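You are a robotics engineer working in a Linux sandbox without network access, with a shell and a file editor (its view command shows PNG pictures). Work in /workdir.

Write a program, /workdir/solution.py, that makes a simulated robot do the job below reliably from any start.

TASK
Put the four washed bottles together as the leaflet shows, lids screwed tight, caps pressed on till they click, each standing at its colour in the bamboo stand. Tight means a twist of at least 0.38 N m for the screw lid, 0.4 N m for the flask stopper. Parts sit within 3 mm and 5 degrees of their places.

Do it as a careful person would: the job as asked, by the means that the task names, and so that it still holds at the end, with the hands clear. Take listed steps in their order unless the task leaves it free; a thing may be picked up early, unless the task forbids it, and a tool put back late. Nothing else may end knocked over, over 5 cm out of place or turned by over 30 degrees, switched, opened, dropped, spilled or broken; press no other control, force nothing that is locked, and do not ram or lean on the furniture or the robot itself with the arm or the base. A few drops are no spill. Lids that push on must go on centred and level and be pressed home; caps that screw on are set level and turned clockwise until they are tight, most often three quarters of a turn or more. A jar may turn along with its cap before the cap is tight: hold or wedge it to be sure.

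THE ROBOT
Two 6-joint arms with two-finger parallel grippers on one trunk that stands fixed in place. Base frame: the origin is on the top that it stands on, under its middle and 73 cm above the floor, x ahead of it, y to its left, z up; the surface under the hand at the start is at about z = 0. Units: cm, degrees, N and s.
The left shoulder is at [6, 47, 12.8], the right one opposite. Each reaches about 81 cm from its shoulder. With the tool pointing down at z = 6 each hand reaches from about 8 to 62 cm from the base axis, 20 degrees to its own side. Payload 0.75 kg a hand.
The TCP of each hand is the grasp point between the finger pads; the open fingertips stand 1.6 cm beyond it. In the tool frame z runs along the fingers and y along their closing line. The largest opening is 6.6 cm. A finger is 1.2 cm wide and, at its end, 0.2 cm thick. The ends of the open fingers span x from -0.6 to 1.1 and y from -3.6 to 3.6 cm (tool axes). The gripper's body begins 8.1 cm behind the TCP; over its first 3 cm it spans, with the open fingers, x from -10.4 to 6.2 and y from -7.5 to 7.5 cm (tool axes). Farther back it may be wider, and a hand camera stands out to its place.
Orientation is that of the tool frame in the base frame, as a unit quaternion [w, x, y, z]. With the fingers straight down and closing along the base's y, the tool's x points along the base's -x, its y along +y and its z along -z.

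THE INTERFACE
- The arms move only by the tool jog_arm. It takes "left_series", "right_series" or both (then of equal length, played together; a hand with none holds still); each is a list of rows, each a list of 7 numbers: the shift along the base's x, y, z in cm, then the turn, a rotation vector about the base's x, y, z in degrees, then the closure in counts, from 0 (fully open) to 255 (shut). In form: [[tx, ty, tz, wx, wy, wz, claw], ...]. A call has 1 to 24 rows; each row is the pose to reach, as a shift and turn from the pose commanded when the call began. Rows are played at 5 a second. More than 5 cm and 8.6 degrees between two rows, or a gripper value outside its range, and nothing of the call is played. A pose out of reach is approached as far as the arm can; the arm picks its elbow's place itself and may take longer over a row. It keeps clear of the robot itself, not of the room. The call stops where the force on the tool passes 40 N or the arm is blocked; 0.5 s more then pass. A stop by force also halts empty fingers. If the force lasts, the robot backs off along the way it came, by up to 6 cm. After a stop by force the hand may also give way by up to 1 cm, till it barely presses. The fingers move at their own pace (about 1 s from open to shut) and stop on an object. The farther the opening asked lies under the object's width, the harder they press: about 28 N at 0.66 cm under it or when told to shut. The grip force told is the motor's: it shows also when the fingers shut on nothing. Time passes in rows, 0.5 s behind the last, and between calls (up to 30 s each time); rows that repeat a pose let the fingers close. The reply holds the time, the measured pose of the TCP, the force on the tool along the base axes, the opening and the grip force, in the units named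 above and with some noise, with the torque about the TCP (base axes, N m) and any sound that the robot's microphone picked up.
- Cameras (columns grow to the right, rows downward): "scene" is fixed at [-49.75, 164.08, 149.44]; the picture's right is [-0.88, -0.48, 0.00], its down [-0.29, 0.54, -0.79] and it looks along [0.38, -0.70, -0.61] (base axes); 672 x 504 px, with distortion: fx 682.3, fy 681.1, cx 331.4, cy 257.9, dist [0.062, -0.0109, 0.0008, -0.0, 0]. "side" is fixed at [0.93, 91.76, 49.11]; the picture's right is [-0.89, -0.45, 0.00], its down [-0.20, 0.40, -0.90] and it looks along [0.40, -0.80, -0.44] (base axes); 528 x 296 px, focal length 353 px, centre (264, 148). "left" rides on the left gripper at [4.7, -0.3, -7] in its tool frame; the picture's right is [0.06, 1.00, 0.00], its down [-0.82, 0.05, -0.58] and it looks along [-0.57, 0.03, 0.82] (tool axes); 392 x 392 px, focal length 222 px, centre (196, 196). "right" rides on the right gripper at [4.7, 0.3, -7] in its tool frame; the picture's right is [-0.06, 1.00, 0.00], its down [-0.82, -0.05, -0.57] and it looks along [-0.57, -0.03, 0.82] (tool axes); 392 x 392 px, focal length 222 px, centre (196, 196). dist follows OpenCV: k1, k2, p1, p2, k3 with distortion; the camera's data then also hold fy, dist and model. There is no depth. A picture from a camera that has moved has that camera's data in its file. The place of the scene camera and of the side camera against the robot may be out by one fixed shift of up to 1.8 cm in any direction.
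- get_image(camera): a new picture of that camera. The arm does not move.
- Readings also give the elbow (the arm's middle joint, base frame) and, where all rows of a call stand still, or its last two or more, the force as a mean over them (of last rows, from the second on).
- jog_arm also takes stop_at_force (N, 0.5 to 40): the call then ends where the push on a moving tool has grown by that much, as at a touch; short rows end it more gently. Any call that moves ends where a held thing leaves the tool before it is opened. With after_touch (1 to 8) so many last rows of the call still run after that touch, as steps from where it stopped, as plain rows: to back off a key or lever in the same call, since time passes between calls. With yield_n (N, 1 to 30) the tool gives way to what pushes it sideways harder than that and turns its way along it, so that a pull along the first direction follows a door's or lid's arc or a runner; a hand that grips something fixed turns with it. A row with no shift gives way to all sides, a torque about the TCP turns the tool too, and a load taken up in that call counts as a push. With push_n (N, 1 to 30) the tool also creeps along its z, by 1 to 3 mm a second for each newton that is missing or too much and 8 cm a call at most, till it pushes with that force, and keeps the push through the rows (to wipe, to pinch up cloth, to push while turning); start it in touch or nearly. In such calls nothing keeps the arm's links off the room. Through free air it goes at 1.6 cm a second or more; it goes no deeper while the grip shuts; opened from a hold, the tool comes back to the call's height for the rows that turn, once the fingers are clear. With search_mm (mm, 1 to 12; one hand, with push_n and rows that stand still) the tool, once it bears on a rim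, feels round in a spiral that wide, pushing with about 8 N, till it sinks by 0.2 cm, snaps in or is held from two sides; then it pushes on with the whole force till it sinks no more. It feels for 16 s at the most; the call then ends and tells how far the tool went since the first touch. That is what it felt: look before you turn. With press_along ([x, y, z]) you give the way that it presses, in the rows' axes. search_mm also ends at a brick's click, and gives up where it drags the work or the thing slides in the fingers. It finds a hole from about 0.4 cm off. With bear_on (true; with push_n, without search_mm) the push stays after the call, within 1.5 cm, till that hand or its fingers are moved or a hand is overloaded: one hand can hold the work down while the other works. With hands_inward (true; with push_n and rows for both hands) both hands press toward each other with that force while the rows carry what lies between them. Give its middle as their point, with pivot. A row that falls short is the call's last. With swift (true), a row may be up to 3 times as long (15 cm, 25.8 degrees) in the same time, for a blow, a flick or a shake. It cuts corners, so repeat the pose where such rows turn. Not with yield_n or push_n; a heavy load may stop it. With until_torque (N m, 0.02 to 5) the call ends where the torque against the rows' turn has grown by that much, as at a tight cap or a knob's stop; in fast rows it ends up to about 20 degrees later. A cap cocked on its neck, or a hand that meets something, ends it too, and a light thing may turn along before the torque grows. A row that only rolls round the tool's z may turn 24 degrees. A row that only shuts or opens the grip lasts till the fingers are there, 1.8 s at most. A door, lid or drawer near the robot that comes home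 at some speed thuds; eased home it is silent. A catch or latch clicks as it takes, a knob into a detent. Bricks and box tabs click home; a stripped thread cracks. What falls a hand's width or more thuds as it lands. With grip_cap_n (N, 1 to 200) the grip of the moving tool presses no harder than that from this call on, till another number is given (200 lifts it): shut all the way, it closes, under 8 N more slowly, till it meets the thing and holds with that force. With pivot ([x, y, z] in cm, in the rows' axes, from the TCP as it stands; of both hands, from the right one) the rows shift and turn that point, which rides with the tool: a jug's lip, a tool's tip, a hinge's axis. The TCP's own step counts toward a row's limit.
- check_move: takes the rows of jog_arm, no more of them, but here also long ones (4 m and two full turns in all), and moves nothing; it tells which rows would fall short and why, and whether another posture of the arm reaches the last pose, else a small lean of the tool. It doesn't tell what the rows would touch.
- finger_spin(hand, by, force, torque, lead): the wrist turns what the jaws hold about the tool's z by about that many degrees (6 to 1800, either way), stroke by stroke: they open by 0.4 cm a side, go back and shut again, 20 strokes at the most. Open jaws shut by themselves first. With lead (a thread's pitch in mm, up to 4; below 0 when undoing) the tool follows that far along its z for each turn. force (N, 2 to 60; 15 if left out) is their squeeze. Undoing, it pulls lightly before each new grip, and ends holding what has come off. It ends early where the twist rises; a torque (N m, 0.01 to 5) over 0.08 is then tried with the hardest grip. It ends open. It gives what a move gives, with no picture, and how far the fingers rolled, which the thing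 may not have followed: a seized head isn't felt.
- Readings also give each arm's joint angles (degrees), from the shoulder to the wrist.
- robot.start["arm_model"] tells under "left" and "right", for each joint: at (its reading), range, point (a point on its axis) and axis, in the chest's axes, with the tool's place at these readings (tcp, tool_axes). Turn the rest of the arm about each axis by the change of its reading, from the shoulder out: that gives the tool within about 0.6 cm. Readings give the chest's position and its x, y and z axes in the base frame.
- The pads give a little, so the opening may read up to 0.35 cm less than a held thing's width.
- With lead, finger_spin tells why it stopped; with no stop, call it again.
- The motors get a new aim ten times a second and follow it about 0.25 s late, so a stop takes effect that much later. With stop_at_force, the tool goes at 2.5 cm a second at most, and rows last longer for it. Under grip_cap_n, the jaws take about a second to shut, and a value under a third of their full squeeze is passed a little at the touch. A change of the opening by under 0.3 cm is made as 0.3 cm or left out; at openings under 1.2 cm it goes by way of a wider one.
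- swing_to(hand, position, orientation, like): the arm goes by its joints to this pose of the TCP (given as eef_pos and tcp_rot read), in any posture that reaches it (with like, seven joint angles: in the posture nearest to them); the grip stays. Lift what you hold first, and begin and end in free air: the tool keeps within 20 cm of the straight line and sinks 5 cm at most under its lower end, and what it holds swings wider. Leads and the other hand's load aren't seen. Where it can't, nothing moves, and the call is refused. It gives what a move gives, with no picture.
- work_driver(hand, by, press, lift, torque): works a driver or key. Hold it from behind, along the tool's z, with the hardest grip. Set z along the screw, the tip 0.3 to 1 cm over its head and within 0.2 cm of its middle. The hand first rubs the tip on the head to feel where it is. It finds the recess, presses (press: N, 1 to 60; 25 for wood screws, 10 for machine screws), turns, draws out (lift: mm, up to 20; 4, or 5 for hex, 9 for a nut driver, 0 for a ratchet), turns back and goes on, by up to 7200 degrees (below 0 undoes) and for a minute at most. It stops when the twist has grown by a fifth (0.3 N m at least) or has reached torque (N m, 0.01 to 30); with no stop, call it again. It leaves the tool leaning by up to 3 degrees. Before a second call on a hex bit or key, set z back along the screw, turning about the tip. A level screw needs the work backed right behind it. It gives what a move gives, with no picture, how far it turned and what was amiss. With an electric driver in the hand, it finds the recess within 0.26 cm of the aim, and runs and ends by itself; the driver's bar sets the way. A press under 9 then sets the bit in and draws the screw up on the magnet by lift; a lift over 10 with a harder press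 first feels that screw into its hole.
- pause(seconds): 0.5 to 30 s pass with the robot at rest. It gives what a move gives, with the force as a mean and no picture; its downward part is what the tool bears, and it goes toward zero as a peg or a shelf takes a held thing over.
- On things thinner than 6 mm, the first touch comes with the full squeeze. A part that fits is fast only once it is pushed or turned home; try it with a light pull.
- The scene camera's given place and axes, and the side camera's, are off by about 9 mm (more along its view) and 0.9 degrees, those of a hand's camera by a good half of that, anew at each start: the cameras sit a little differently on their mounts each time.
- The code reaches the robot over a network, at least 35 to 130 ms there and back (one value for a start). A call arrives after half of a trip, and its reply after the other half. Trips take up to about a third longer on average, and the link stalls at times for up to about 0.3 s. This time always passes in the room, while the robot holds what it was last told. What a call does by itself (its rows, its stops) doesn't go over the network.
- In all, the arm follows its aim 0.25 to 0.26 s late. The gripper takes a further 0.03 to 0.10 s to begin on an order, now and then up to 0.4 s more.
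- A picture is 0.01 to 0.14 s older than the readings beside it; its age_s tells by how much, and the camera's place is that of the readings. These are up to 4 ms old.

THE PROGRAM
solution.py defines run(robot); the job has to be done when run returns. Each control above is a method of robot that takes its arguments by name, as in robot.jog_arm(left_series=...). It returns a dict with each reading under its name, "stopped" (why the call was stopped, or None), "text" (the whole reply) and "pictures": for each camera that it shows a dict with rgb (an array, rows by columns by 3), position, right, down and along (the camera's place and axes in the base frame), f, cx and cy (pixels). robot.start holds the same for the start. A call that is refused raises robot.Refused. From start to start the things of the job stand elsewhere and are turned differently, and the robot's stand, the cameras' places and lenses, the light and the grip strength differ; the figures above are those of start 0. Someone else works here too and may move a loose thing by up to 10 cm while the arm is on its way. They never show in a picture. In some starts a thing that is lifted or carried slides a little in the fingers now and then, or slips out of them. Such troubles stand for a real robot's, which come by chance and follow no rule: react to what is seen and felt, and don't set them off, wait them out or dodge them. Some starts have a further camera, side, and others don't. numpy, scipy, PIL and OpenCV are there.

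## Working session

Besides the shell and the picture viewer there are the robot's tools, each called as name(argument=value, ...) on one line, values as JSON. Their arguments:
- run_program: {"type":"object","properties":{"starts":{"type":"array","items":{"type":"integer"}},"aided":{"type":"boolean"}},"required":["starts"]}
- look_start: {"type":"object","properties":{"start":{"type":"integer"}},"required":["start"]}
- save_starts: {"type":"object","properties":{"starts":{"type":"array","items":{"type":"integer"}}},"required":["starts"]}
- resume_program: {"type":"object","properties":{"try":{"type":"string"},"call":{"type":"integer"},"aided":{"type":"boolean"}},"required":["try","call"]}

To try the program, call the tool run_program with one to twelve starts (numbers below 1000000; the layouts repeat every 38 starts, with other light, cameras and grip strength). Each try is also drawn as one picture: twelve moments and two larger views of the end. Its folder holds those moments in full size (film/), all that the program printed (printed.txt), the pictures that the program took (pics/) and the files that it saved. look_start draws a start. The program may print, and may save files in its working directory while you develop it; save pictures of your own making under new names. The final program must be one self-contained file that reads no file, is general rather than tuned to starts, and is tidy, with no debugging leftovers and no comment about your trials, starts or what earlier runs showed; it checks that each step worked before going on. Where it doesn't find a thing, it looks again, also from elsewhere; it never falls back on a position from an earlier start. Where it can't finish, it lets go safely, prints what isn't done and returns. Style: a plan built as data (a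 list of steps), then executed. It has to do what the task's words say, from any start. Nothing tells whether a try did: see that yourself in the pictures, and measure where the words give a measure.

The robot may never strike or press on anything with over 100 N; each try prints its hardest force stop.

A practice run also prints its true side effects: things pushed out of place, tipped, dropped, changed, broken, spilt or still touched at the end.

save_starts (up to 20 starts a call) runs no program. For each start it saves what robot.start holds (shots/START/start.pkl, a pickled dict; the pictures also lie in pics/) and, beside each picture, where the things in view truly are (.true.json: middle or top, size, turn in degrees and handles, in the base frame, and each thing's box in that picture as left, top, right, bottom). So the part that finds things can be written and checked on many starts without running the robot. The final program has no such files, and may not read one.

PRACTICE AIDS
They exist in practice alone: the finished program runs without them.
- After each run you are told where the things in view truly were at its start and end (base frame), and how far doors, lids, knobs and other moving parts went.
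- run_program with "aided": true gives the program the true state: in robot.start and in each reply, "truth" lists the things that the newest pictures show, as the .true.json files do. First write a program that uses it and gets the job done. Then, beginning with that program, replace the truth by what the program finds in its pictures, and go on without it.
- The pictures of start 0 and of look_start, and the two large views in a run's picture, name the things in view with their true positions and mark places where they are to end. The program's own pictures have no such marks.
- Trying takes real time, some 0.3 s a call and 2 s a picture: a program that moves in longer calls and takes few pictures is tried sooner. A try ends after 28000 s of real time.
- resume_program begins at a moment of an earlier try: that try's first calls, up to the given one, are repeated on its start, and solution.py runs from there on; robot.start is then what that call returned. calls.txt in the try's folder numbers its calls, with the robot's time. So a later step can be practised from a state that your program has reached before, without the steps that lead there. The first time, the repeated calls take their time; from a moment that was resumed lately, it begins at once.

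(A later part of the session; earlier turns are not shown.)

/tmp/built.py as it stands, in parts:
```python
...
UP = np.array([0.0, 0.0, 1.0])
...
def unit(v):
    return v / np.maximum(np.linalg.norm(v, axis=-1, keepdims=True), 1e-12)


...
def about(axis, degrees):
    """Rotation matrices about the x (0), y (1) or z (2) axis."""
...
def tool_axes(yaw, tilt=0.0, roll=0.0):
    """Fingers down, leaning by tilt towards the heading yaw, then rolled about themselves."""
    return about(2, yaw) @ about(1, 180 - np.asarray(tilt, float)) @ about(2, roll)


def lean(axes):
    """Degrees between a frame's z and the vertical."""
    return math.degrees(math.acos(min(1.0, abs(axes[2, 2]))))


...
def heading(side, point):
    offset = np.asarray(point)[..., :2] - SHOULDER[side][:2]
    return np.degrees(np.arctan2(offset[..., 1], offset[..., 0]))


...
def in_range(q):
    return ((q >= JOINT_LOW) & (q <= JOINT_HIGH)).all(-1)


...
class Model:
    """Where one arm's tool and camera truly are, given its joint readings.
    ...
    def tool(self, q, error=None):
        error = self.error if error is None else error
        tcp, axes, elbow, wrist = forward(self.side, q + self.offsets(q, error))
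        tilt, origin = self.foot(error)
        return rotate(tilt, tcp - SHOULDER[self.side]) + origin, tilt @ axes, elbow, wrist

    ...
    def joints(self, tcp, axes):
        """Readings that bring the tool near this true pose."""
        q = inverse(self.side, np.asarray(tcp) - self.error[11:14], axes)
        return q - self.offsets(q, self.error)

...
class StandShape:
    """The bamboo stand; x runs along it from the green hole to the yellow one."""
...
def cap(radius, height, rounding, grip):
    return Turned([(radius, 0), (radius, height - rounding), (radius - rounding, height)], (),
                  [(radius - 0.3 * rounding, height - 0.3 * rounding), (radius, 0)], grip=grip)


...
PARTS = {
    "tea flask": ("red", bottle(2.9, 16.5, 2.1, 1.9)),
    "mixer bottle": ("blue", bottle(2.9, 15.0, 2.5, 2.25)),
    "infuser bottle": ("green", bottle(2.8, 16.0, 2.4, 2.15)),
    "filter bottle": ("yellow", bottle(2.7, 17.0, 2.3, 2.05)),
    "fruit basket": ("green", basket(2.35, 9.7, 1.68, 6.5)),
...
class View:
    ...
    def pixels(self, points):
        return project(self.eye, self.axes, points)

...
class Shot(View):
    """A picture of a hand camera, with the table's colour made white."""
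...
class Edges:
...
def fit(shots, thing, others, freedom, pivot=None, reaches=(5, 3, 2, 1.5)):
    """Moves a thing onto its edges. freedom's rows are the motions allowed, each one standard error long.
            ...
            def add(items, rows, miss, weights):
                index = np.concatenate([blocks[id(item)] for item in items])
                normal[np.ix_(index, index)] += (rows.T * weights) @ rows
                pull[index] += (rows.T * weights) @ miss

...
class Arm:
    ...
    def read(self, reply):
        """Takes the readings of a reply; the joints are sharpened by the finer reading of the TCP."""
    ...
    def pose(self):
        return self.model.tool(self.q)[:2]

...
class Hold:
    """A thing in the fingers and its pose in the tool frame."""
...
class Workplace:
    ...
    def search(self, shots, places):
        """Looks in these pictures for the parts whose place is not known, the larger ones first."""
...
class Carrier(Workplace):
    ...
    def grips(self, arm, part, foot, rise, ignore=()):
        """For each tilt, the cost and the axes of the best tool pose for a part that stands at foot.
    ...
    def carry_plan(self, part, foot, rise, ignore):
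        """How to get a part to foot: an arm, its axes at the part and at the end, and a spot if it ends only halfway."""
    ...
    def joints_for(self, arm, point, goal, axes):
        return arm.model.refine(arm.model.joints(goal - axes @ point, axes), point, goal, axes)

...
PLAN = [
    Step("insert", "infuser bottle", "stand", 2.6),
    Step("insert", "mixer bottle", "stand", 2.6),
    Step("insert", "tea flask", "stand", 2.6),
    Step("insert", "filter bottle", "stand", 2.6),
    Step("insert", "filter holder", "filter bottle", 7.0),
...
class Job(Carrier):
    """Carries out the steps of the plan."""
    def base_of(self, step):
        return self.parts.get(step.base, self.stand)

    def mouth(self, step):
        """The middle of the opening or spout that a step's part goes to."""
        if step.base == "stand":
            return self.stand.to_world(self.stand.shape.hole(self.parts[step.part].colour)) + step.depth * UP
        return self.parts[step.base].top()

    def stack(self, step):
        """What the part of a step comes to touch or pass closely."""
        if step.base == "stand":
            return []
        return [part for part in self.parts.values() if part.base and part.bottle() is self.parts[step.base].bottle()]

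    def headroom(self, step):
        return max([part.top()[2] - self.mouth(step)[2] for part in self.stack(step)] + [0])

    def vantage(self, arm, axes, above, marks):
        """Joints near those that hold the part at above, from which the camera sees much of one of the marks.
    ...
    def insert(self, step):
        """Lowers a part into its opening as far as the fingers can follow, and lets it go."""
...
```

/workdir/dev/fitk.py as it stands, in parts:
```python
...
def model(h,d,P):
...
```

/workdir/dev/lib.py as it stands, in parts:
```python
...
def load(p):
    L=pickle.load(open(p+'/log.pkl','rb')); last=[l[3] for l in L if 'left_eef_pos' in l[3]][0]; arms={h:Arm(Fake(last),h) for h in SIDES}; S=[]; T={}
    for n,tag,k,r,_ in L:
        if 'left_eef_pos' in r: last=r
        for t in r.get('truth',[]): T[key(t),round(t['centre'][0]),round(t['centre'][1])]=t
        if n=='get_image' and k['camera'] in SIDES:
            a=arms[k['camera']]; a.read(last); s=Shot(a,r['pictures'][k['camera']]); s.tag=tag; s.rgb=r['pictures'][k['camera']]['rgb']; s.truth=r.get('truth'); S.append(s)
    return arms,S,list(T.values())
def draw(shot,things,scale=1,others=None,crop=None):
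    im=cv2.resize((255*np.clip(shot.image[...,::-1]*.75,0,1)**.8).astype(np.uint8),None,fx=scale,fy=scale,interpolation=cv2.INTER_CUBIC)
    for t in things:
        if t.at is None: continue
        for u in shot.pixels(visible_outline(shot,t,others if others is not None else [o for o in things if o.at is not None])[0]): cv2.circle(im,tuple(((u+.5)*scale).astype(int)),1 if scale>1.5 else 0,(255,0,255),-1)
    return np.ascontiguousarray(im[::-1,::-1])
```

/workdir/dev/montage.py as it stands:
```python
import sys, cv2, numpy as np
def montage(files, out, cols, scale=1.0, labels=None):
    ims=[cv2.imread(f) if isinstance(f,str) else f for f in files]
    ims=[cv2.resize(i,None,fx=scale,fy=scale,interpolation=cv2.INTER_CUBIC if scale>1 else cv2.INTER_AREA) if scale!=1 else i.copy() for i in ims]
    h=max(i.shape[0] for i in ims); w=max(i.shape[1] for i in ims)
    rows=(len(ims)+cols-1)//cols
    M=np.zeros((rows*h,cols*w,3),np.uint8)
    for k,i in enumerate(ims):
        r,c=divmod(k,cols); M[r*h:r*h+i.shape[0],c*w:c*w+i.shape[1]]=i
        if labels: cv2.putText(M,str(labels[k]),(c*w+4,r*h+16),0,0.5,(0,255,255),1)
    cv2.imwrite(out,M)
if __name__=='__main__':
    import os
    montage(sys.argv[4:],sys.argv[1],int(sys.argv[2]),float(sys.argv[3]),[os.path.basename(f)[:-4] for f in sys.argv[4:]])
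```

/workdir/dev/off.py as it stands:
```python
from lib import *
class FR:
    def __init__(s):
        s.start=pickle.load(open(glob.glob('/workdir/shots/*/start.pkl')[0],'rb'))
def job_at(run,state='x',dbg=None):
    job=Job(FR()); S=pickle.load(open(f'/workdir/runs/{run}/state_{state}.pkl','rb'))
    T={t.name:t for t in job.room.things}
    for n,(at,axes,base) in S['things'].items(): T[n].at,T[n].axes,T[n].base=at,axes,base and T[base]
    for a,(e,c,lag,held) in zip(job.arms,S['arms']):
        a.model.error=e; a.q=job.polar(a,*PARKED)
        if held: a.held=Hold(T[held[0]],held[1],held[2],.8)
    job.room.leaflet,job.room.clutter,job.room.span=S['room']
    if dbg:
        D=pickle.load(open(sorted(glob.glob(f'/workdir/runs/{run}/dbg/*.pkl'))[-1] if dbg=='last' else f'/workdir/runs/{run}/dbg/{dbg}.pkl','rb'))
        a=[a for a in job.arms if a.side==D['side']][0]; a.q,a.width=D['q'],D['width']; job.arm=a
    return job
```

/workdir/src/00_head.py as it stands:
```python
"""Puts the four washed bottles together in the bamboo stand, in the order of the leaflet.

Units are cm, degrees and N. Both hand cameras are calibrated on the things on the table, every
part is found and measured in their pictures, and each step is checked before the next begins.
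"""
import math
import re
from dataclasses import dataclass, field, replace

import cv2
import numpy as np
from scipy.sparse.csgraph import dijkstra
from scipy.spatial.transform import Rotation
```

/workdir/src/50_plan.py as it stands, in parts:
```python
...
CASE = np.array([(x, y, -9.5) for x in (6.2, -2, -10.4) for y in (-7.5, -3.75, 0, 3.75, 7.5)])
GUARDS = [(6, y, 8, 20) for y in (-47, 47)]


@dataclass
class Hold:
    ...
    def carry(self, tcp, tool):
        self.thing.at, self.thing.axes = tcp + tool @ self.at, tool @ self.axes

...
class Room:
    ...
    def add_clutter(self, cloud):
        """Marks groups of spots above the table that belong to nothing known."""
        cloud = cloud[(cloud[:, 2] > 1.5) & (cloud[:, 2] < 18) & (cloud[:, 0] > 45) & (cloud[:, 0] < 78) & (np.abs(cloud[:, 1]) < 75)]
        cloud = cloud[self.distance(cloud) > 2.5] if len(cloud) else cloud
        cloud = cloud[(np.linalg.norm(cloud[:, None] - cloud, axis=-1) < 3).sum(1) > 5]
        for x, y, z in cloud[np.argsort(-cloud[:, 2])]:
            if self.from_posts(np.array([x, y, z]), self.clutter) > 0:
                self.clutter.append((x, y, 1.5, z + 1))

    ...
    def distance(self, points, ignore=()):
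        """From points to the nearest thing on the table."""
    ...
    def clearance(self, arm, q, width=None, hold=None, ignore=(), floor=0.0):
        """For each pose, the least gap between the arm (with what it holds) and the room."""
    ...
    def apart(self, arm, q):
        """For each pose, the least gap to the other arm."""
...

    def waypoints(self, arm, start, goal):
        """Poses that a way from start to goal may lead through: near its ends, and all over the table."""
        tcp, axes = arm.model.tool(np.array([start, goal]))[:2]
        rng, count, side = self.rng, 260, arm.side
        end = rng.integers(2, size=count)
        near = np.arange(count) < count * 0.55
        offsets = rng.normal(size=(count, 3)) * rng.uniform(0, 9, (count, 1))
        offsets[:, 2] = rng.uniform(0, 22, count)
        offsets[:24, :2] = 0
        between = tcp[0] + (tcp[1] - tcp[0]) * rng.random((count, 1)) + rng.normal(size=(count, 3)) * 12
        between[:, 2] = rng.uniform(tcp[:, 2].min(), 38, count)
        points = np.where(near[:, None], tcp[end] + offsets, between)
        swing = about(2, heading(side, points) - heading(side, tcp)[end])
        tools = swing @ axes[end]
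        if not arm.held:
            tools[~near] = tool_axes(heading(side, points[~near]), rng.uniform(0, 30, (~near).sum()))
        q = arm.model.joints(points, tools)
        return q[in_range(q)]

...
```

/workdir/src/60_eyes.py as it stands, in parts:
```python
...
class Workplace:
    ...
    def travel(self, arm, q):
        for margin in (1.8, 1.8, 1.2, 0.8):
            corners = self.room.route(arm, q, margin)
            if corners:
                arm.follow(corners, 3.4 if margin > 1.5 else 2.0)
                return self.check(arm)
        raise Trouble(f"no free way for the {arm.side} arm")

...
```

View /workdir/runs/030_start2/film.png

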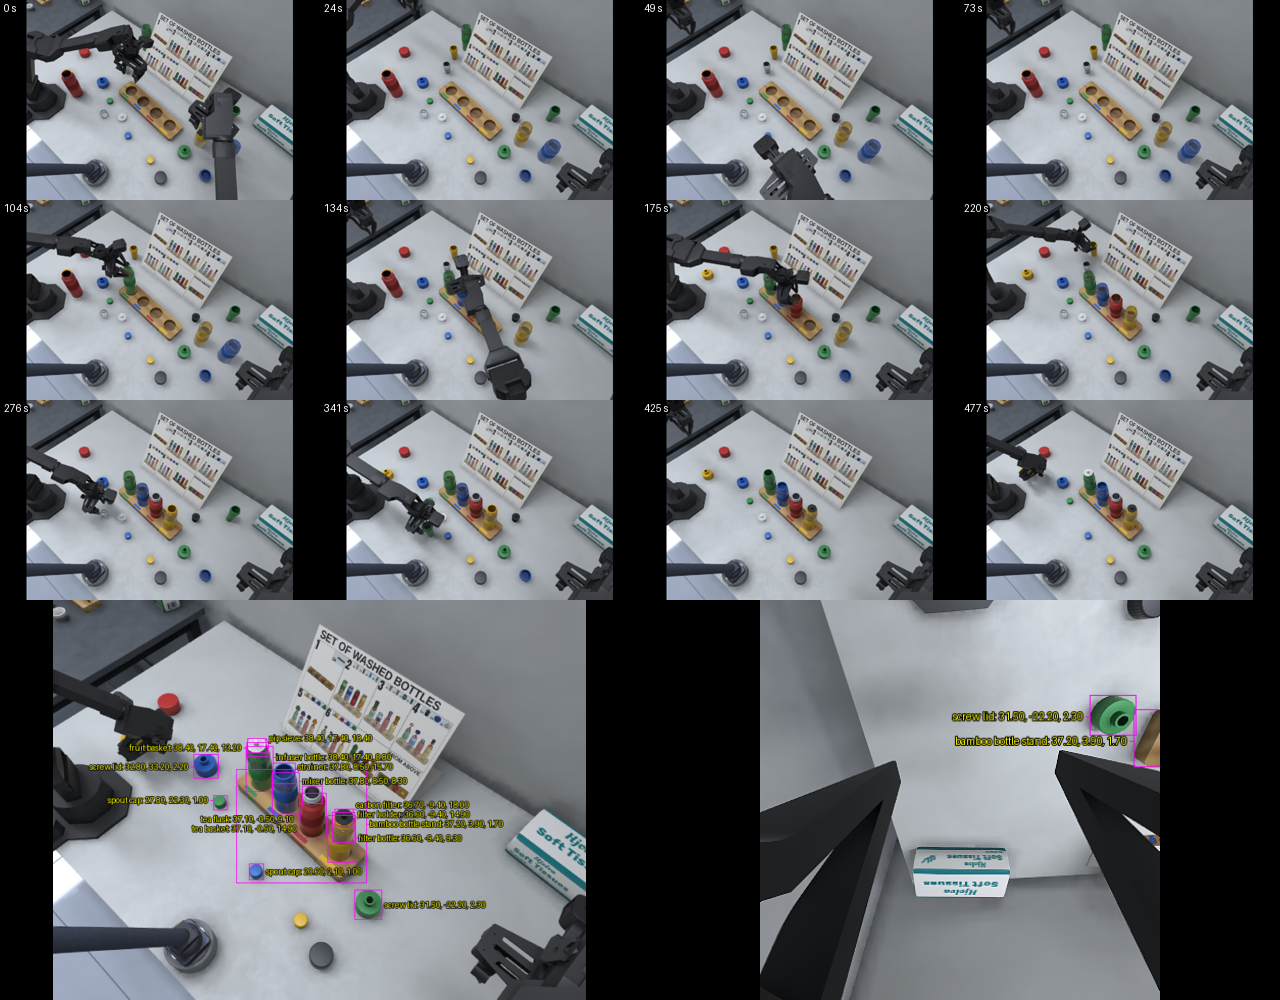

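```bash
cd /workdir && cat > /tmp/t.py <<'E'
sys_=__import__('sys'); sys_.path.insert(0,'/workdir/dev')
from off import *
for s in (2,20):
  for st in ('11','x'):
    job=job_at(f'030_start{s}',st); part=job.parts['yellow lid']; step=PLAN[11]
    high=job.headroom(step)+2.2
    print(s,st,job.mouth(step),high,job.stand.at,job.room.leaflet[0],[t.name for t in job.stack(step)])
    for a in job.arms: print('  ',a.side,job.grips(a,part,job.mouth(step)-.8*UP,.8+high,job.stack(step))[0])
  print(np.array(job.room.clutter).round().astype(int)[:,[0,1,3]].tolist())
E
python3 /tmp/t.py
```

```text
2 11 [36.34 -9.60 17.91] 5.000000000000004 [ 36.94   3.89   0.11] [ 54.59   6.99   0.00] ['filter bottle', 'filter holder', 'carbon filter']
   left [  inf   inf   inf   inf   inf  3.78  2.90]
   right [ 2.32  0.02  0.60  1.17  1.74  2.31  2.80]
2 x [36.34 -9.60 17.80] 5.000000000000001 [ 36.94   3.89   0.00] [ 54.59   6.99   0.00] ['filter bottle', 'filter holder', 'carbon filter']
   left [  inf   inf   inf   inf   inf  3.73  2.90]
   right [ 2.26  0.02  0.60  1.17  1.74  2.31  2.80]
[[62, 13, 19], [62, 16, 19], [61, 11, 19], [53, 11, 19], [52, 14, 18], [50, 14, 16], [52, 18, 15], [52, 16, 14], [60, 19, 14], [51, 12, 14], [59, 17, 14], [52, 20, 13], [53, 15, 13], [58, 16, 11], [57, 19, 11], [58, 21, 11], [56, 17, 11], [57, 11, 10], [57, 13, 10], [57, 24, 10], [56, 20, 9], [56, 9, 9], [56, 15, 9], [69, -47, 9], [69, -44, 8], [68, -50, 8], [74, -48, 8], [72, -47, 8], [69, -43, 8], [68, -46, 8], [73, -50, 8], [70, -49, 8], [74, -46, 8], [70, -51, 8], [68, -40, 8], [70, -42, 8], [73, -44, 8], [63, -43, 7], [63, -48, 7], [64, -44, 6], [62, -46, 6], [64, -41, 5]]
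20 11 [44.43 -6.72 17.83] 4.999999999999997 [ 44.04   6.78   0.03] [ 52.60   6.14   0.00] ['filter bottle', 'filter holder', 'carbon filter']
   left [  inf   inf   inf   inf   inf  5.22  3.39]
   right [  inf   inf  3.15  1.18  1.75  2.32  2.82]
20 x [44.43 -6.72 17.80] 4.999999999999997 [ 44.04   6.78   0.00] [ 52.60   6.14   0.00] ['filter bottle', 'filter holder', 'carbon filter']
   left [  inf   inf   inf   inf   inf  5.20  3.38]
   right [  inf   inf  3.13  1.18  1.75  2.32  2.82]
[[52, 12, 19], [54, 11, 18], [72, -44, 9], [72, -51, 9], [70, -45, 9], [71, -54, 8], [70, -49, 8], [73, -51, 8], [70, -52, 8], [71, -47, 8], [74, -48, 8], [69, -50, 8], [69, -46, 8], [69, -48, 8], [73, -47, 8], [69, -53, 8], [64, -46, 7], [64, -45, 6], [64, -49, 4]]
```

```bash
cd /workdir && python3 - <<'E'
p='src/50_plan.py'; s=open(p).read()
a=s.index('    def waypoints(self')
s=s[:a]+'''    def waypoints(self, arm, start, goal, count):
        """Poses that a way from start to goal may lead through: over its ends, near them, and all over the table."""
        rng, side, ends = self.rng, arm.side, arm.model.tool(np.array([start, goal]))[0]
        kind, end = rng.random(count), rng.integers(2, size=count)
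        blend = np.where(kind < 0.25, end, rng.uniform(-0.4, 1.4, count).clip(0, 1))
        tcp, tools = arm.model.tool(start + (goal - start) * blend[:, None])[:2]
        points = ends[end] + rng.normal(size=(count, 3)) * (rng.uniform(0, 9, count) * (kind > 0.05))[:, None]
        points[:, 2] = ends[end, 2] + 22 * rng.random(count) ** 1.5
        far = kind > 0.5
        points[far] = (ends[0] + (ends[1] - ends[0]) * rng.random((count, 1)) + rng.normal(size=(count, 3)) * 11)[far]
        points[far, 2] = rng.uniform(ends[:, 2].min(), 40, far.sum())
        tools = about(2, heading(side, points) - heading(side, tcp) + far * rng.normal(size=count) * 10) @ tools
        if arm.held:
            tools = arm.held.upright(arm.held.upright(tools))
        else:
            tools[kind > 0.7] = tool_axes(heading(side, points), rng.uniform(0, 40, count))[kind > 0.7]
        q = arm.model.joints(points, tools)
        return q[in_range(q)]

    def route(self, arm, goal, margin, effort):
        """Corners of a way in joint space from where the arm is to goal, or None."""
        start, hold = arm.q, arm.held
        ends, end_axes = arm.model.tool(np.array([start, goal]))[:2]

        def gaps(q):
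            return np.minimum(self.clearance(arm, q, hold=hold), self.apart(arm, q))

        def is_clear(q):
            tcp, axes = arm.model.tool(q)[:2]
            needed = (slack + 0.3 * np.linalg.norm(tcp[:, None] - ends, axis=-1)).min(1).clip(None, margin)
            upright = (axes @ hold.axes)[:, 2, 2] > min(0.975, (end_axes @ hold.axes)[:, 2, 2].min() - 0.01) if hold else True
            return (gaps(q) >= needed) & upright

        def passable(pairs):
            lines = [np.linspace(a, b, int(np.linalg.norm((a - b) * LEVER) / 1.6) + 3)[1:-1] for a, b in pairs]
            return np.logical_and.reduceat(is_clear(np.vstack(lines)), np.cumsum([0] + [len(line) for line in lines[:-1]]))

        slack = gaps(np.array([start, goal])) - 0.15
        if passable([(start, goal)])[0]:
            return [goal]
        nodes = self.waypoints(arm, start, goal, effort)
        nodes = np.vstack([start, goal, nodes[is_clear(nodes)]])
        lengths = cdist(nodes * LEVER, nodes * LEVER)
        linked = lengths <= np.sort(lengths, 1)[:, min(16, len(nodes) - 1), None]
        linked[:2] = lengths[:2] <= np.sort(lengths[:2], 1)[:, min(50, len(nodes) - 1), None]
        graph, passed = csr_matrix(np.triu(linked | linked.T, 1) * (lengths + 1) ** 1.2), set()
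        for _ in range(effort // 5):
            before = dijkstra(graph, directed=False, indices=0, return_predecessors=True)[1]
            if before[1] < 0:
                return None
            way = [1]
            while way[0]:
                way.insert(0, before[way[0]])
            links = [link for link in map(tuple, np.sort(np.c_[way[:-1], way[1:]], 1)) if link not in passed]
            for link, good in zip(links, passable(nodes[np.array(links)]) if links else ()):
                if good:
                    passed.add(link)
                else:
                    graph[link] = np.inf
            if passed.issuperset(links):
                corners = []
                while len(way) > 1:
                    way = way[1 + np.flatnonzero(passable([(nodes[way[0]], nodes[k]) for k in way[1:]]) | np.eye(len(way) - 1, dtype=bool)[0])[-1]:]
                    corners.append(nodes[way[0]])
                return corners
        return None
'''
s=s.replace('''GUARDS = [(6, y, 8, 20) for y in (-47, 47)]
''','''GUARDS = [(6, y, 8, 20) for y in (-47, 47)]
LEVER = np.array([0.8, 0.8, 0.6, 0.3, 0.35, 0.15])  # about how far the hand moves with a degree of each joint
''')
s=s.replace('''        cloud = cloud[self.distance(cloud) > 2.5] if len(cloud) else cloud
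''','''        cloud = cloud[np.abs((cloud - self.leaflet[0]) @ self.leaflet[1][:, 1]) > 21]
        cloud = cloud[self.distance(cloud) > 2.5] if len(cloud) else cloud
''')
open(p,'w').write(s)
p='src/00_head.py'; s=open(p).read()
s=s.replace('''from scipy.sparse.csgraph import dijkstra
''','''from scipy.sparse import csr_matrix
from scipy.sparse.csgraph import dijkstra
from scipy.spatial.distance import cdist
''')
open(p,'w').write(s)
p='src/60_eyes.py'; s=open(p).read()
s=s.replace('''        for margin in (1.8, 1.8, 1.2, 0.8):
            corners = self.room.route(arm, q, margin)''','''        for margin, effort in ((1.8, 600), (1.8, 1500), (1.2, 1500), (0.8, 2000)):
            corners = self.room.route(arm, q, margin, effort)''')
open(p,'w').write(s)
E
cat > /tmp/t.py <<'E'
sys_=__import__('sys'); sys_.path.insert(0,'/workdir/dev')
from off import *
for s in (0,2,4,5,20):
    job=job_at(f'030_start{s}','x','last'); a=job.arm; h=a.held; part=h.thing; h.carry(*a.pose())
    step=[t for t in PLAN if t.part==part.name][0]
    keep=part.at.copy(); part.at=part.at*[1,1,0]; a.held=None
    lowest={0:2.5,4:6.15}.get(s,.8); high=job.headroom(step)+2.2
    arm,taking,leaving,spot=job.carry_plan(part,job.mouth(step)-lowest*UP,lowest+high,job.stack(step))
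    a.held=h; part.at=keep
    if spot is None: q=job.vantage(a,h.upright(leaving),job.mouth(step)+high*UP,[job.base_of(step)])[0]
    else: q=job.joints_for(a,h.at,spot+3*UP,h.upright(leaving))
    print(s,arm.side,spot,'start',a.q,'goal',q,in_range(q),job.room.clearance(a,q,hold=h),job.room.apart(a,q))
    t=time.time(); R=[job.room.route(a,q,m,e) for m,e in [(1.8,600)]*4+[(1.8,1500)]*2]
    print('   routes',[r and (len(r),round(np.linalg.norm(np.diff(np.vstack([a.q,*r]),axis=0)*LEVER,axis=1).sum())) for r in R],round(time.time()-t,1))
E
python3 /tmp/t.py
```

```text
0 right [ 17.00   8.00   0.00] start [ 20.47  34.59  55.69   0.42  41.28   2.09] goal [ 78.58  11.44  92.11   0.83  28.19   2.01] True [ 2.49] [ 99.00]
   routes [(4, 71), (3, 69), (5, 73), (3, 71), (5, 69), (4, 70)] 2.0
2 left None start [ 30.02  -0.79 143.39 -38.26  74.79 153.47] goal [63.20 14.19 79.53 -3.72 38.35  1.75] True [ 2.94] [ 99.00]
   routes [(2, 67), (3, 68), (2, 69), (3, 71), (3, 78), (3, 62)] 1.4
4 left [15.00 -1.00  0.00] start [ 33.07  39.76  52.47   9.18  88.65 -91.76] goal [ 78.02  22.97  81.33   4.11  68.53 -16.02] True [ 1.96] [ 99.00]
   routes [(3, 66), (4, 70), (4, 65), (4, 67), (5, 68), (4, 68)] 1.2
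5 right [ 23.00   2.00   0.00] start [  25.10   14.03  107.14    0.24   51.91    1.57] goal [ 70.44  31.50  78.74   0.47  62.42   1.16] True [ 2.08] [ 99.00]
   routes [(4, 64), (4, 62), (4, 64), (3, 62), (4, 62), (4, 61)] 1.1
20 left None start [ -15.19    8.82  130.29   42.63   74.73 -144.30] goal [53.81 16.78 76.22  1.33 39.53 -0.98] True [ 2.70] [ 99.00]
   routes [(2, 83), (2, 83), (2, 79), (2, 76), (3, 80), (4, 82)] 1.1
```

```bash
cd /workdir && grep -E "^(79[0-9]|80[0-5]|81[7-9]|82[0-9]) " runs/030_start3/log.txt | cut -c1-170 | sed "s/jog_arm //; s/'press_along.*-1.0\]//"; grep -hE "lower .* cap|lower red cup|press " runs/030_start7/notes.txt runs/030_start3/notes.txt | head -42 | cut -c1-90; python3 dev/montage.py /tmp/m.png 2 0.8 runs/030_start3/dbg/0821_*.jpg
```

```text
790 t1110.3 left rows 5 {} p [36.96, 9.48, 22.46] F [6.1, -7.9, 2.8] T [0.12, 0.09, 0.01] w 5.71 None 
791 t1111.1 left rows 1 {} p [37.0, 9.58, 22.43] F [3.4, -3.6, 0.9] T [-0.1, -0.04, -0.03] w 5.71 None 
792 t1112.2 left rows 2 {} p [36.82, 9.66, 21.88] F [6.1, -7.7, 2.9] T [0.11, 0.13, -0.01] w 5.71 None 
794 t1113.2 left rows 1 {} p [36.81, 9.48, 21.82] F [3.6, -5.1, 2.0] T [0.11, 0.04, -0.01] w 5.71 None 
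795 t1114.0 left rows 1 {} p [36.79, 9.53, 21.81] F [4.0, -3.9, 1.7] T [-0.04, -0.01, 0.0] w 5.71 None 
796 t1115.4 left rows 4 {} p [36.8, 9.64, 20.5] F [6.6, -8.2, 2.9] T [0.1, 0.11, -0.01] w 5.71 None 
797 t1116.8 left rows 4 {} p [36.61, 9.5, 18.86] F [4.1, -5.3, 3.2] T [0.14, 0.04, 0.01] w 5.71 None 
798 t1118.2 left rows 4 {'push_n': 8, } p [37.02, 9.26, 18.51] F [3.3, -3.7, 14.8] T [0.15, 0.22, 0.04] w 5.71 None 
799 t1119.6 left rows 4 {'push_n': 14, } p [36.94, 9.44, 18.46] F [1.5, -1.5, 16.9] T [0.08, 0.22, 0.01] w 5.71 None 
800 t1121.0 left rows 4 {'push_n': 19, } p [36.98, 9.39, 17.75] F [1.0, -1.3, 18.3] T [0.14, 0.19, 0.03] w 5.71 None 
801 t1122.5 left rows 4 {'push_n': 24, } p [36.83, 9.49, 17.55] F [6.4, -7.4, 24.7] T [0.05, 0.3, 0.05] w 5.71 None heard: snap
802 t1123.9 left rows 4 {'push_n': 2, } p [36.49, 9.88, 17.55] F [-3.4, 4.4, 5.3] T [-0.16, -0.15, -0.01] w 5.67 None 
803 t1124.9 left rows 1 {} p [36.51, 9.84, 17.04] F [-0.6, 0.2, 1.8] T [-0.01, -0.02, -0.03] w 6.61 None 
804 t1126.7 left rows 6 {} p [36.12, 10.34, 21.54] F [-0.5, 0.6, -3.3] T [-0.06, -0.02, 0.0] w 6.61 None 
805 t1127.5 left rows 1 {} p [36.29, 10.26, 22.38] F [-0.2, -1.2, -3.2] T [0.01, 0.09, -0.01] w 6.61 None 
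817 t1144.4 left rows 15 {} p [36.16, 0.64, 23.05] F [5.9, -10.1, 4.5] T [0.05, 0.07, -0.02] w 3.01 None 
819 t1145.5 left rows 1 {} p [36.12, 0.81, 22.34] F [6.5, -9.4, 3.4] T [0.14, 0.09, 0.02] w 3.01 None 
820 t1146.5 left rows 2 {} p [36.06, 0.82, 21.8] F [6.1, -8.9, 3.2] T [0.13, 0.11, -0.01] w 3.01 None 
822 t1148.1 left rows 4 {} p [36.01, 0.86, 20.9] F [5.8, -9.5, 5.9] T [0.06, 0.06, 0.01] w 3.01 None 
823 t1149.4 left rows 3 {} p [36.14, 0.68, 21.28] F [-4.7, 7.5, -3.3] T [-0.14, -0.05, -0.01] w 3.01 None 
824 t1150.2 left rows 1 {} p [36.22, 0.59, 21.75] F [-3.2, 4.5, -4.2] T [-0.16, -0.07, -0.03] w 3.01 None 
825 t1151.6 left rows 4 {} p [36.23, 0.49, 20.88] F [3.9, -7.0, 6.5] T [0.18, 0.13, -0.01] w 3.01 None 
826 t1152.9 left rows 3 {} p [35.87, 1.01, 20.96] F [2.4, -4.0, -1.7] T [-0.13, -0.08, -0.02] w 3.01 None 
827 t1153.7 left rows 1 {} p [35.77, 1.19, 21.21] F [0.2, 0.8, -5.0] T [-0.12, -0.09, 0.01] w 3.01 None 
828 t1154.5 left rows 1 {} p [35.83, 1.16, 21.5] F [1.7, -0.9, -2.9] T [0.1, 0.11, 0.02] w 3.01 None 
829 t1155.9 left rows 4 {} p [35.85, 1.14, 20.96] F [5.6, -8.2, 4.9] T [0.13, 0.02, 0.04] w 3.01 None 
 659  895.3 lower yellow cap [-0.02 0.02 0.88] [3.70 2.40 12.30]
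 661  897.8 lower yellow cap [-0.05 -0.01 -0.06] [0.50 0.70 2.60]
 662  898.6 lower yellow cap [0.02 0.01 0.00] [5.90 4.30 2.10]
 663  900.0 press yellow cap 8 [0.09 0.00 -1.49] [4.40 3.10 10.20]
 664  901.3 press yellow cap 14 [0.18 0.06 -1.48] [0.70 0.80 16.70]
 665  902.7 press yellow cap 19 [0.22 0.15 -1.59] [1.50 0.80 29.90]
 686  927.6 lower red cup [-0.06 0.00 -0.00] [7.00 4.70 2.00]
 687  929.0 lower red cup [0.03 -0.03 0.08] [1.40 0.40 2.30]
 688  930.3 press red cup 8 [0.32 0.24 -2.83] [1.80 1.60 15.90]
 689  931.7 press red cup 14 [0.16 0.10 -2.89] [0.10 -0.40 15.80]
 690  933.0 press red cup 19 [0.01 -0.03 -2.98] [5.70 4.50 20.00]
 710  954.8 lower blue cap [-0.04 -0.03 0.83] [4.90 5.30 8.90]
 714  959.1 lower blue cap [-0.09 -0.06 0.04] [5.40 7.50 2.90]
 715  959.8 lower blue cap [-0.07 -0.00 -0.09] [6.80 7.90 2.30]
 716  961.2 press blue cap 8 [0.03 0.06 -1.46] [5.50 5.20 8.20]
 717  962.5 press blue cap 14 [0.15 0.16 -1.50] [1.90 2.30 17.90]
 738  984.0 lower green cap [-0.13 0.04 0.16] [-0.30 1.40 1.80]
 739  984.8 lower green cap [-0.12 0.02 0.12] [-4.30 -5.10 -1.50]
 740  986.2 press green cap 8 [0.11 0.21 -1.29] [1.00 1.20 5.60]
 741  987.5 press green cap 14 [0.22 0.23 -1.42] [1.30 2.70 14.20]
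 770 1082.8 lower yellow cap [0.04 -0.05 0.07] [6.60 -6.00 2.70]
 771 1083.7 lower yellow cap [-0.10 0.08 0.02] [-2.10 2.10 -1.80]
 772 1085.1 press yellow cap 8 [0.28 -0.30 -1.58] [3.30 -3.50 12.60]
 773 1086.5 press yellow cap 14 [0.16 -0.16 -1.75] [3.40 -4.20 19.00]
 796 1115.4 lower red cup [-0.00 0.09 0.06] [6.60 -8.20 2.90]
 797 1116.8 lower red cup [-0.19 -0.07 -0.07] [4.10 -5.30 3.20]
 798 1118.2 press red cup 8 [0.27 -0.36 -2.92] [3.30 -3.70 14.80]
 799 1119.6 press red cup 14 [0.19 -0.16 -2.98] [1.50 -1.50 16.90]
 800 1121.0 press red cup 19 [0.20 -0.18 -3.69] [1.00 -1.30 18.30]
 801 1122.5 press red cup 24 [0.10 -0.14 -3.88] [6.40 -7.40 24.70]
 822 1148.1 lower blue cap [0.02 0.01 0.77] [5.80 -9.50 5.90]
 825 1151.6 lower blue cap [0.07 -0.05 0.74] [3.90 -7.00 6.50]
 829 1155.9 lower blue cap [0.06 -0.01 0.82] [5.60 -8.20 4.90]
 832 1159.6 lower blue cap [0.17 -0.15 0.85] [4.90 -7.70 8.70]
 836 1163.8 lower blue cap [0.14 -0.12 0.75] [4.60 -8.70 5.30]
 840 1168.4 lower blue cap [-0.01 -0.09 0.81] [6.30 -8.80 5.60]
 843 1172.0 lower blue cap [0.05 -0.09 0.81] [4.10 -8.20 6.80]
 846 1175.9 lower blue cap [0.16 -0.20 0.83] [4.70 -8.40 7.80]
 849 1179.7 lower blue cap [0.03 0.04 0.82] [4.00 -6.50 9.20]
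```

View /tmp/m.png

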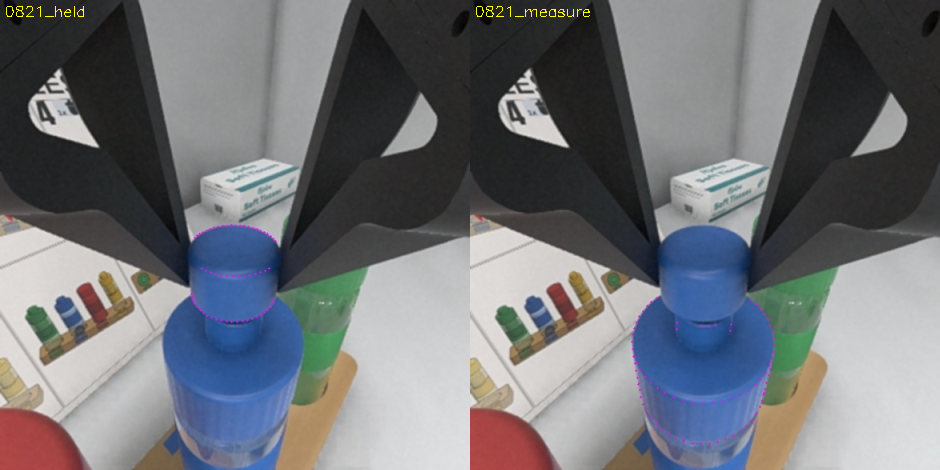

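```bash
cd /workdir && cat > dev/relerr.py <<'E'
from off import *
def truth_of(D,name):
    shape=PARTS[name][1] if name in PARTS else StandShape(); at,axes,_=D['things'][name]; c=at+axes[:,2]*shape.height/2
    L=[t for t in D['truth'] or [] if 'centre' in t and abs(t['size'][2]-shape.height)<.25 and (name=='stand' or abs(t['size'][0]-2*shape.radius)<.25) and np.linalg.norm(t['centre']-c)<4]
    return L and min(L,key=lambda t:np.linalg.norm(t['centre']-c))
R={}
for run in sorted(glob.glob(f'/workdir/runs/{sys.argv[1]}_start*')):
    N=open(run+'/notes.txt').read().split('\n')
    for i,l in enumerate(N):
        if ' held ' in l and ' measure ' in N[i+1] and ' lower ' in N[i+2] and 'true' in l and 'true' in N[i+1]:
            v=lambda s:np.array(re.search(r'true \[(.*?)\]',s).group(1).split(),float)
            D=pickle.load(open(f'{run}/dbg/{int(l[:4]):04d}_held.pkl','rb')); m=Model(D['side']); m.error=D['error']; ax=m.tool(D['q'])[1]
            F=np.array([unit(np.cross(ax[:,1],UP)),ax[:,1],UP]); k=0
            while ' lower ' in N[i+2+k] and float(re.search(r'\[(.*?)\]',N[i+2+k]).group(1).split()[2])>.55: k+=1
            R.setdefault(D['name'].split()[-1],[]).append((*(F@(v(N[i+1])-v(l))),lean(ax),k))
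for n,r in R.items():
    r=np.array(r); print(f'{n:9s} n={len(r):2d} mean',r[:,:3].mean(0),'sd',r[:,:3].std(0),'blocked',(r[:,4]>0).sum())
    if len(sys.argv)>2 and n in sys.argv[2:]: print(r)
E
python3 dev/relerr.py 030 cap lid
```

```text
bottle    n=22 mean [ 0.01 -0.00  0.04] sd [ 0.08  0.06  0.06] blocked 0
flask     n= 8 mean [ 0.09  0.01 -0.08] sd [ 0.07  0.03  0.05] blocked 0
holder    n= 5 mean [-0.05  0.00 -0.04] sd [ 0.09  0.04  0.07] blocked 0
basket    n=10 mean [-0.03 -0.02  0.07] sd [ 0.05  0.02  0.07] blocked 0
ball      n= 5 mean [ 0.28  0.03 -0.04] sd [ 0.06  0.05  0.04] blocked 0
filter    n= 5 mean [ 0.05  0.07 -0.08] sd [ 0.03  0.03  0.03] blocked 0
strainer  n= 5 mean [-0.02 -0.01 -0.03] sd [ 0.03  0.03  0.03] blocked 0
sieve     n= 5 mean [ 0.06 -0.01 -0.06] sd [ 0.03  0.06  0.04] blocked 0
lid       n= 5 mean [ 0.03  0.04 -0.06] sd [ 0.03  0.03  0.07] blocked 0
[[ 0.05  0.08 -0.07 16.48  0.00]
 [ 0.01  0.04  0.02  8.66  0.00]
 [-0.02  0.03  0.00  8.23  0.00]
 [ 0.07  0.08 -0.07  8.76  0.00]
 [ 0.02 -0.01 -0.17 24.95  0.00]]
cap       n= 3 mean [ 0.15 -0.03 -0.12] sd [ 0.06  0.03  0.12] blocked 2
[[ 0.13  0.01 -0.14 24.16  9.00]
 [ 0.24 -0.04 -0.25  7.81  1.00]
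 [ 0.09 -0.06  0.03 33.22  0.00]]
```

```bash
cd /workdir && cat > dev/rayerr.py <<'E'
from off import *
R={}
for run in sorted(glob.glob(f'/workdir/runs/{sys.argv[1]}_start*')):
    N=open(run+'/notes.txt').read().split('\n'); rows=[]
    for i,l in enumerate(N[:-1]):
        if ' measure ' in l and ' gripped ' in N[i+1] and 'true' in l:
            D=pickle.load(open(f'{run}/dbg/{int(l[:4]):04d}_measure.pkl','rb')); v=np.array(re.search(r'true \[(.*?)\]',l).group(1).split(),float)
            rows.append((D['name'],D['side'],v[2]))
    for n,side,dz in rows: R.setdefault(n if 'lid' not in n and 'cap' not in n else n.split()[-1],[]).append(dz-np.median([r[2] for r in rows if r[1]==side]))
for n,r in R.items(): print(f'{n:15s} n={len(r):2d} dz {np.mean(r):.2f} sd {np.std(r):.2f}')
E
python3 dev/rayerr.py '0[23]?'; grep -h "gripped" runs/030_start*/notes.txt | awk '{print $4,$5,$6,$7}' | grep -E "cap|cup" | sort | uniq | head -20
```

```text
blue cap 2.93 3.10
blue cap 3.01 3.10
green cap 3.00 3.10
red cup 5.71 5.90
red cup 5.72 5.90
yellow cap 2.90 3.10
yellow cap 2.97 3.10Traceback (most recent call last):
  File "/workdir/dev/rayerr.py", line 4, in <module>
    N=open(run+'/notes.txt').read().split('\n'); rows=[]
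      ~~~~^^^^^^^^^^^^^^^^^^
FileNotFoundError: [Errno 2] No such file or directory: '/workdir/runs/021_start2/notes.txt'
```

```bash
cd /workdir && python3 dev/rayerr.py '030'; ls runs | tr '\n' ' ' | tail -c 500
```

```text
infuser bottle  n= 8 dz -0.04 sd 0.04
mixer bottle    n= 9 dz -0.03 sd 0.05
tea flask       n= 9 dz 0.06 sd 0.05
filter bottle   n= 9 dz 0.01 sd 0.03
filter holder   n= 7 dz -0.06 sd 0.08
tea basket      n= 5 dz -0.09 sd 0.05
wire ball       n= 5 dz 0.09 sd 0.06
fruit basket    n= 8 dz 0.02 sd 0.03
carbon filter   n= 6 dz 0.02 sd 0.03
strainer        n= 6 dz -0.08 sd 0.04
pip sieve       n= 6 dz 0.06 sd 0.04
lid             n= 7 dz -0.02 sd 0.05
cap             n= 3 dz 0.22 sd 0.05
011_start2 012_start2 013_start12 013_start2 014_start2 015_start0 015_start2 016_start1 016_start10 016_start11 016_start12 016_start13 016_start3 016_start4 016_start5 016_start6 016_start7 016_start8 016_start9 017_start2 018_start2 019_start2 019_start7 020_start11 020_start2 020_start20 020_start7 021_start2 022_start11 023_start11 024_start11 025_start11 026_start11 027_start11 028_start11 029_start11 030_start0 030_start1 030_start2 030_start20 030_start3 030_start4 030_start5 030_start7 
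```

```bash
cd /workdir && ls runs/030_start3/pics | tail -4; head -c 400 runs/030_start3/pics/$(ls runs/030_start3/pics | grep json | tail -1); echo; grep -c get_image runs/030_start3/calls.txt; tail -3 runs/030_start3/calls.txt | cut -c1-120; ls runs/030_start3/pics | wc -l; ls runs/029_start11/pics | head -3
```

```text
910_right.json
910_right.png
911_scene.json
911_scene.png
{"position": [-17.72, 81.89, 125.67], "right": [-0.7863, -0.6179, 0.0], "down": [-0.4923, 0.6264, -0.6044], "along": [0.3734, -0.4752, -0.7967], "f": 591.1, "cx": 331.4, "cy": 257.9, "fy": 590.1, "dist": [0.062, -0.0109, 0.0008, -0.0, 0], "model": "radial", "age_s": 0.057}
170
850 1179.8 s get_image
851 1179.9 s get_image
852 1180.1 s get_image
348
502_right.json
502_right.png
506_left.json
```

```bash
cd /workdir && cat >> dev/off.py <<'E'
def pic_of(run,n):
    calls=[int(l.split()[0]) for l in open(run+'/calls.txt') if 'get_image' in l]; P=sorted(glob.glob(run+'/pics/*.png'),key=lambda p:int(os.path.basename(p).split('_')[0]))
    return P[len(P)-len(calls)+calls.index(n)]
def shot_of(run,tag):
    D=pickle.load(open(f'{run}/dbg/{tag}.pkl','rb')); p=pic_of(run,D['n']); pic=json.load(open(p[:-3]+'json')); pic['rgb']=cv2.imread(p)[...,::-1].copy()
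    job=Job(FR()); T={t.name:t for t in job.room.things}
    for n,(at,axes,base) in D['things'].items(): T[n].at,T[n].axes,T[n].base=at,axes,base and T[base]
    a=[a for a in job.arms if a.side==D['side']][0]; a.q,a.width,a.model.error=D['q'],D['width'],D['error']
    if D['held']: a.held=Hold(T[D['held'][0]],*D['held'][1:])
    job.arm=a
    return job,Shot(a,pic),T[D['name']],D
E
cat > /tmp/t.py <<'E'
sys_=__import__('sys'); sys_.path.insert(0,'/workdir/dev')
from off import *
L=[]
for run in ['/workdir/runs/030_start3','/workdir/runs/030_start7']:
    N=open(run+'/notes.txt').read().split('\n')
    for i,l in enumerate(N[:-1]):
        if ' measure ' in l and ' gripped ' in N[i+1] and ' cap' in l: L.append(shot_of(run,f'{int(l[:4]):04d}_measure'))
ims=[]
for job,shot,t,D in L:
    out=[]
    for r,h,rd in [(1.55,1.9,.1),(1.52,1.9,.1),(1.52,1.9,.25),(1.55,1.9,.3),(1.52,1.85,.2),(1.5,1.9,.2)]:
        p=replace(t,shape=cap(r,h,rd,.5)); c,s,_=fit([shot],p,[],np.diag([.3,.3,.3,0,0,0])[:3],reaches=(3,2,1.5,1.5)); out.append('%.2f(%.2f)'%(p.at[2],s))
    print(t.name,*out)
    u=shot.pixels(t.at+.9*UP); im=draw(shot,[t],6); x,y=(392-u)*6; ims.append(im[int(y)-260:int(y)+260,int(x)-230:int(x)+230])
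cv2.imwrite('/tmp/m.png',np.hstack(ims[:3]))
E
python3 /tmp/t.py
```

```text
yellow cap -0.14(0.69) -0.01(0.69) 0.12(0.68) 0.05(0.67) 0.15(0.73) 0.16(0.66)
blue cap -0.16(0.72) -0.09(0.66) 0.05(0.72) 0.02(0.66) 0.09(0.68) 0.05(0.72)
yellow cap -0.11(0.56) -0.09(0.66) 0.07(0.70) 0.11(0.52) 0.09(0.71) 0.08(0.66)
blue cap -0.23(0.69) -0.12(0.66) 0.03(0.73) -0.03(0.74) 0.06(0.75) 0.05(0.72)
green cap -0.10(0.83) -0.06(0.76) 0.05(0.83) 0.03(0.83) 0.09(0.82) 0.05(0.77)
```

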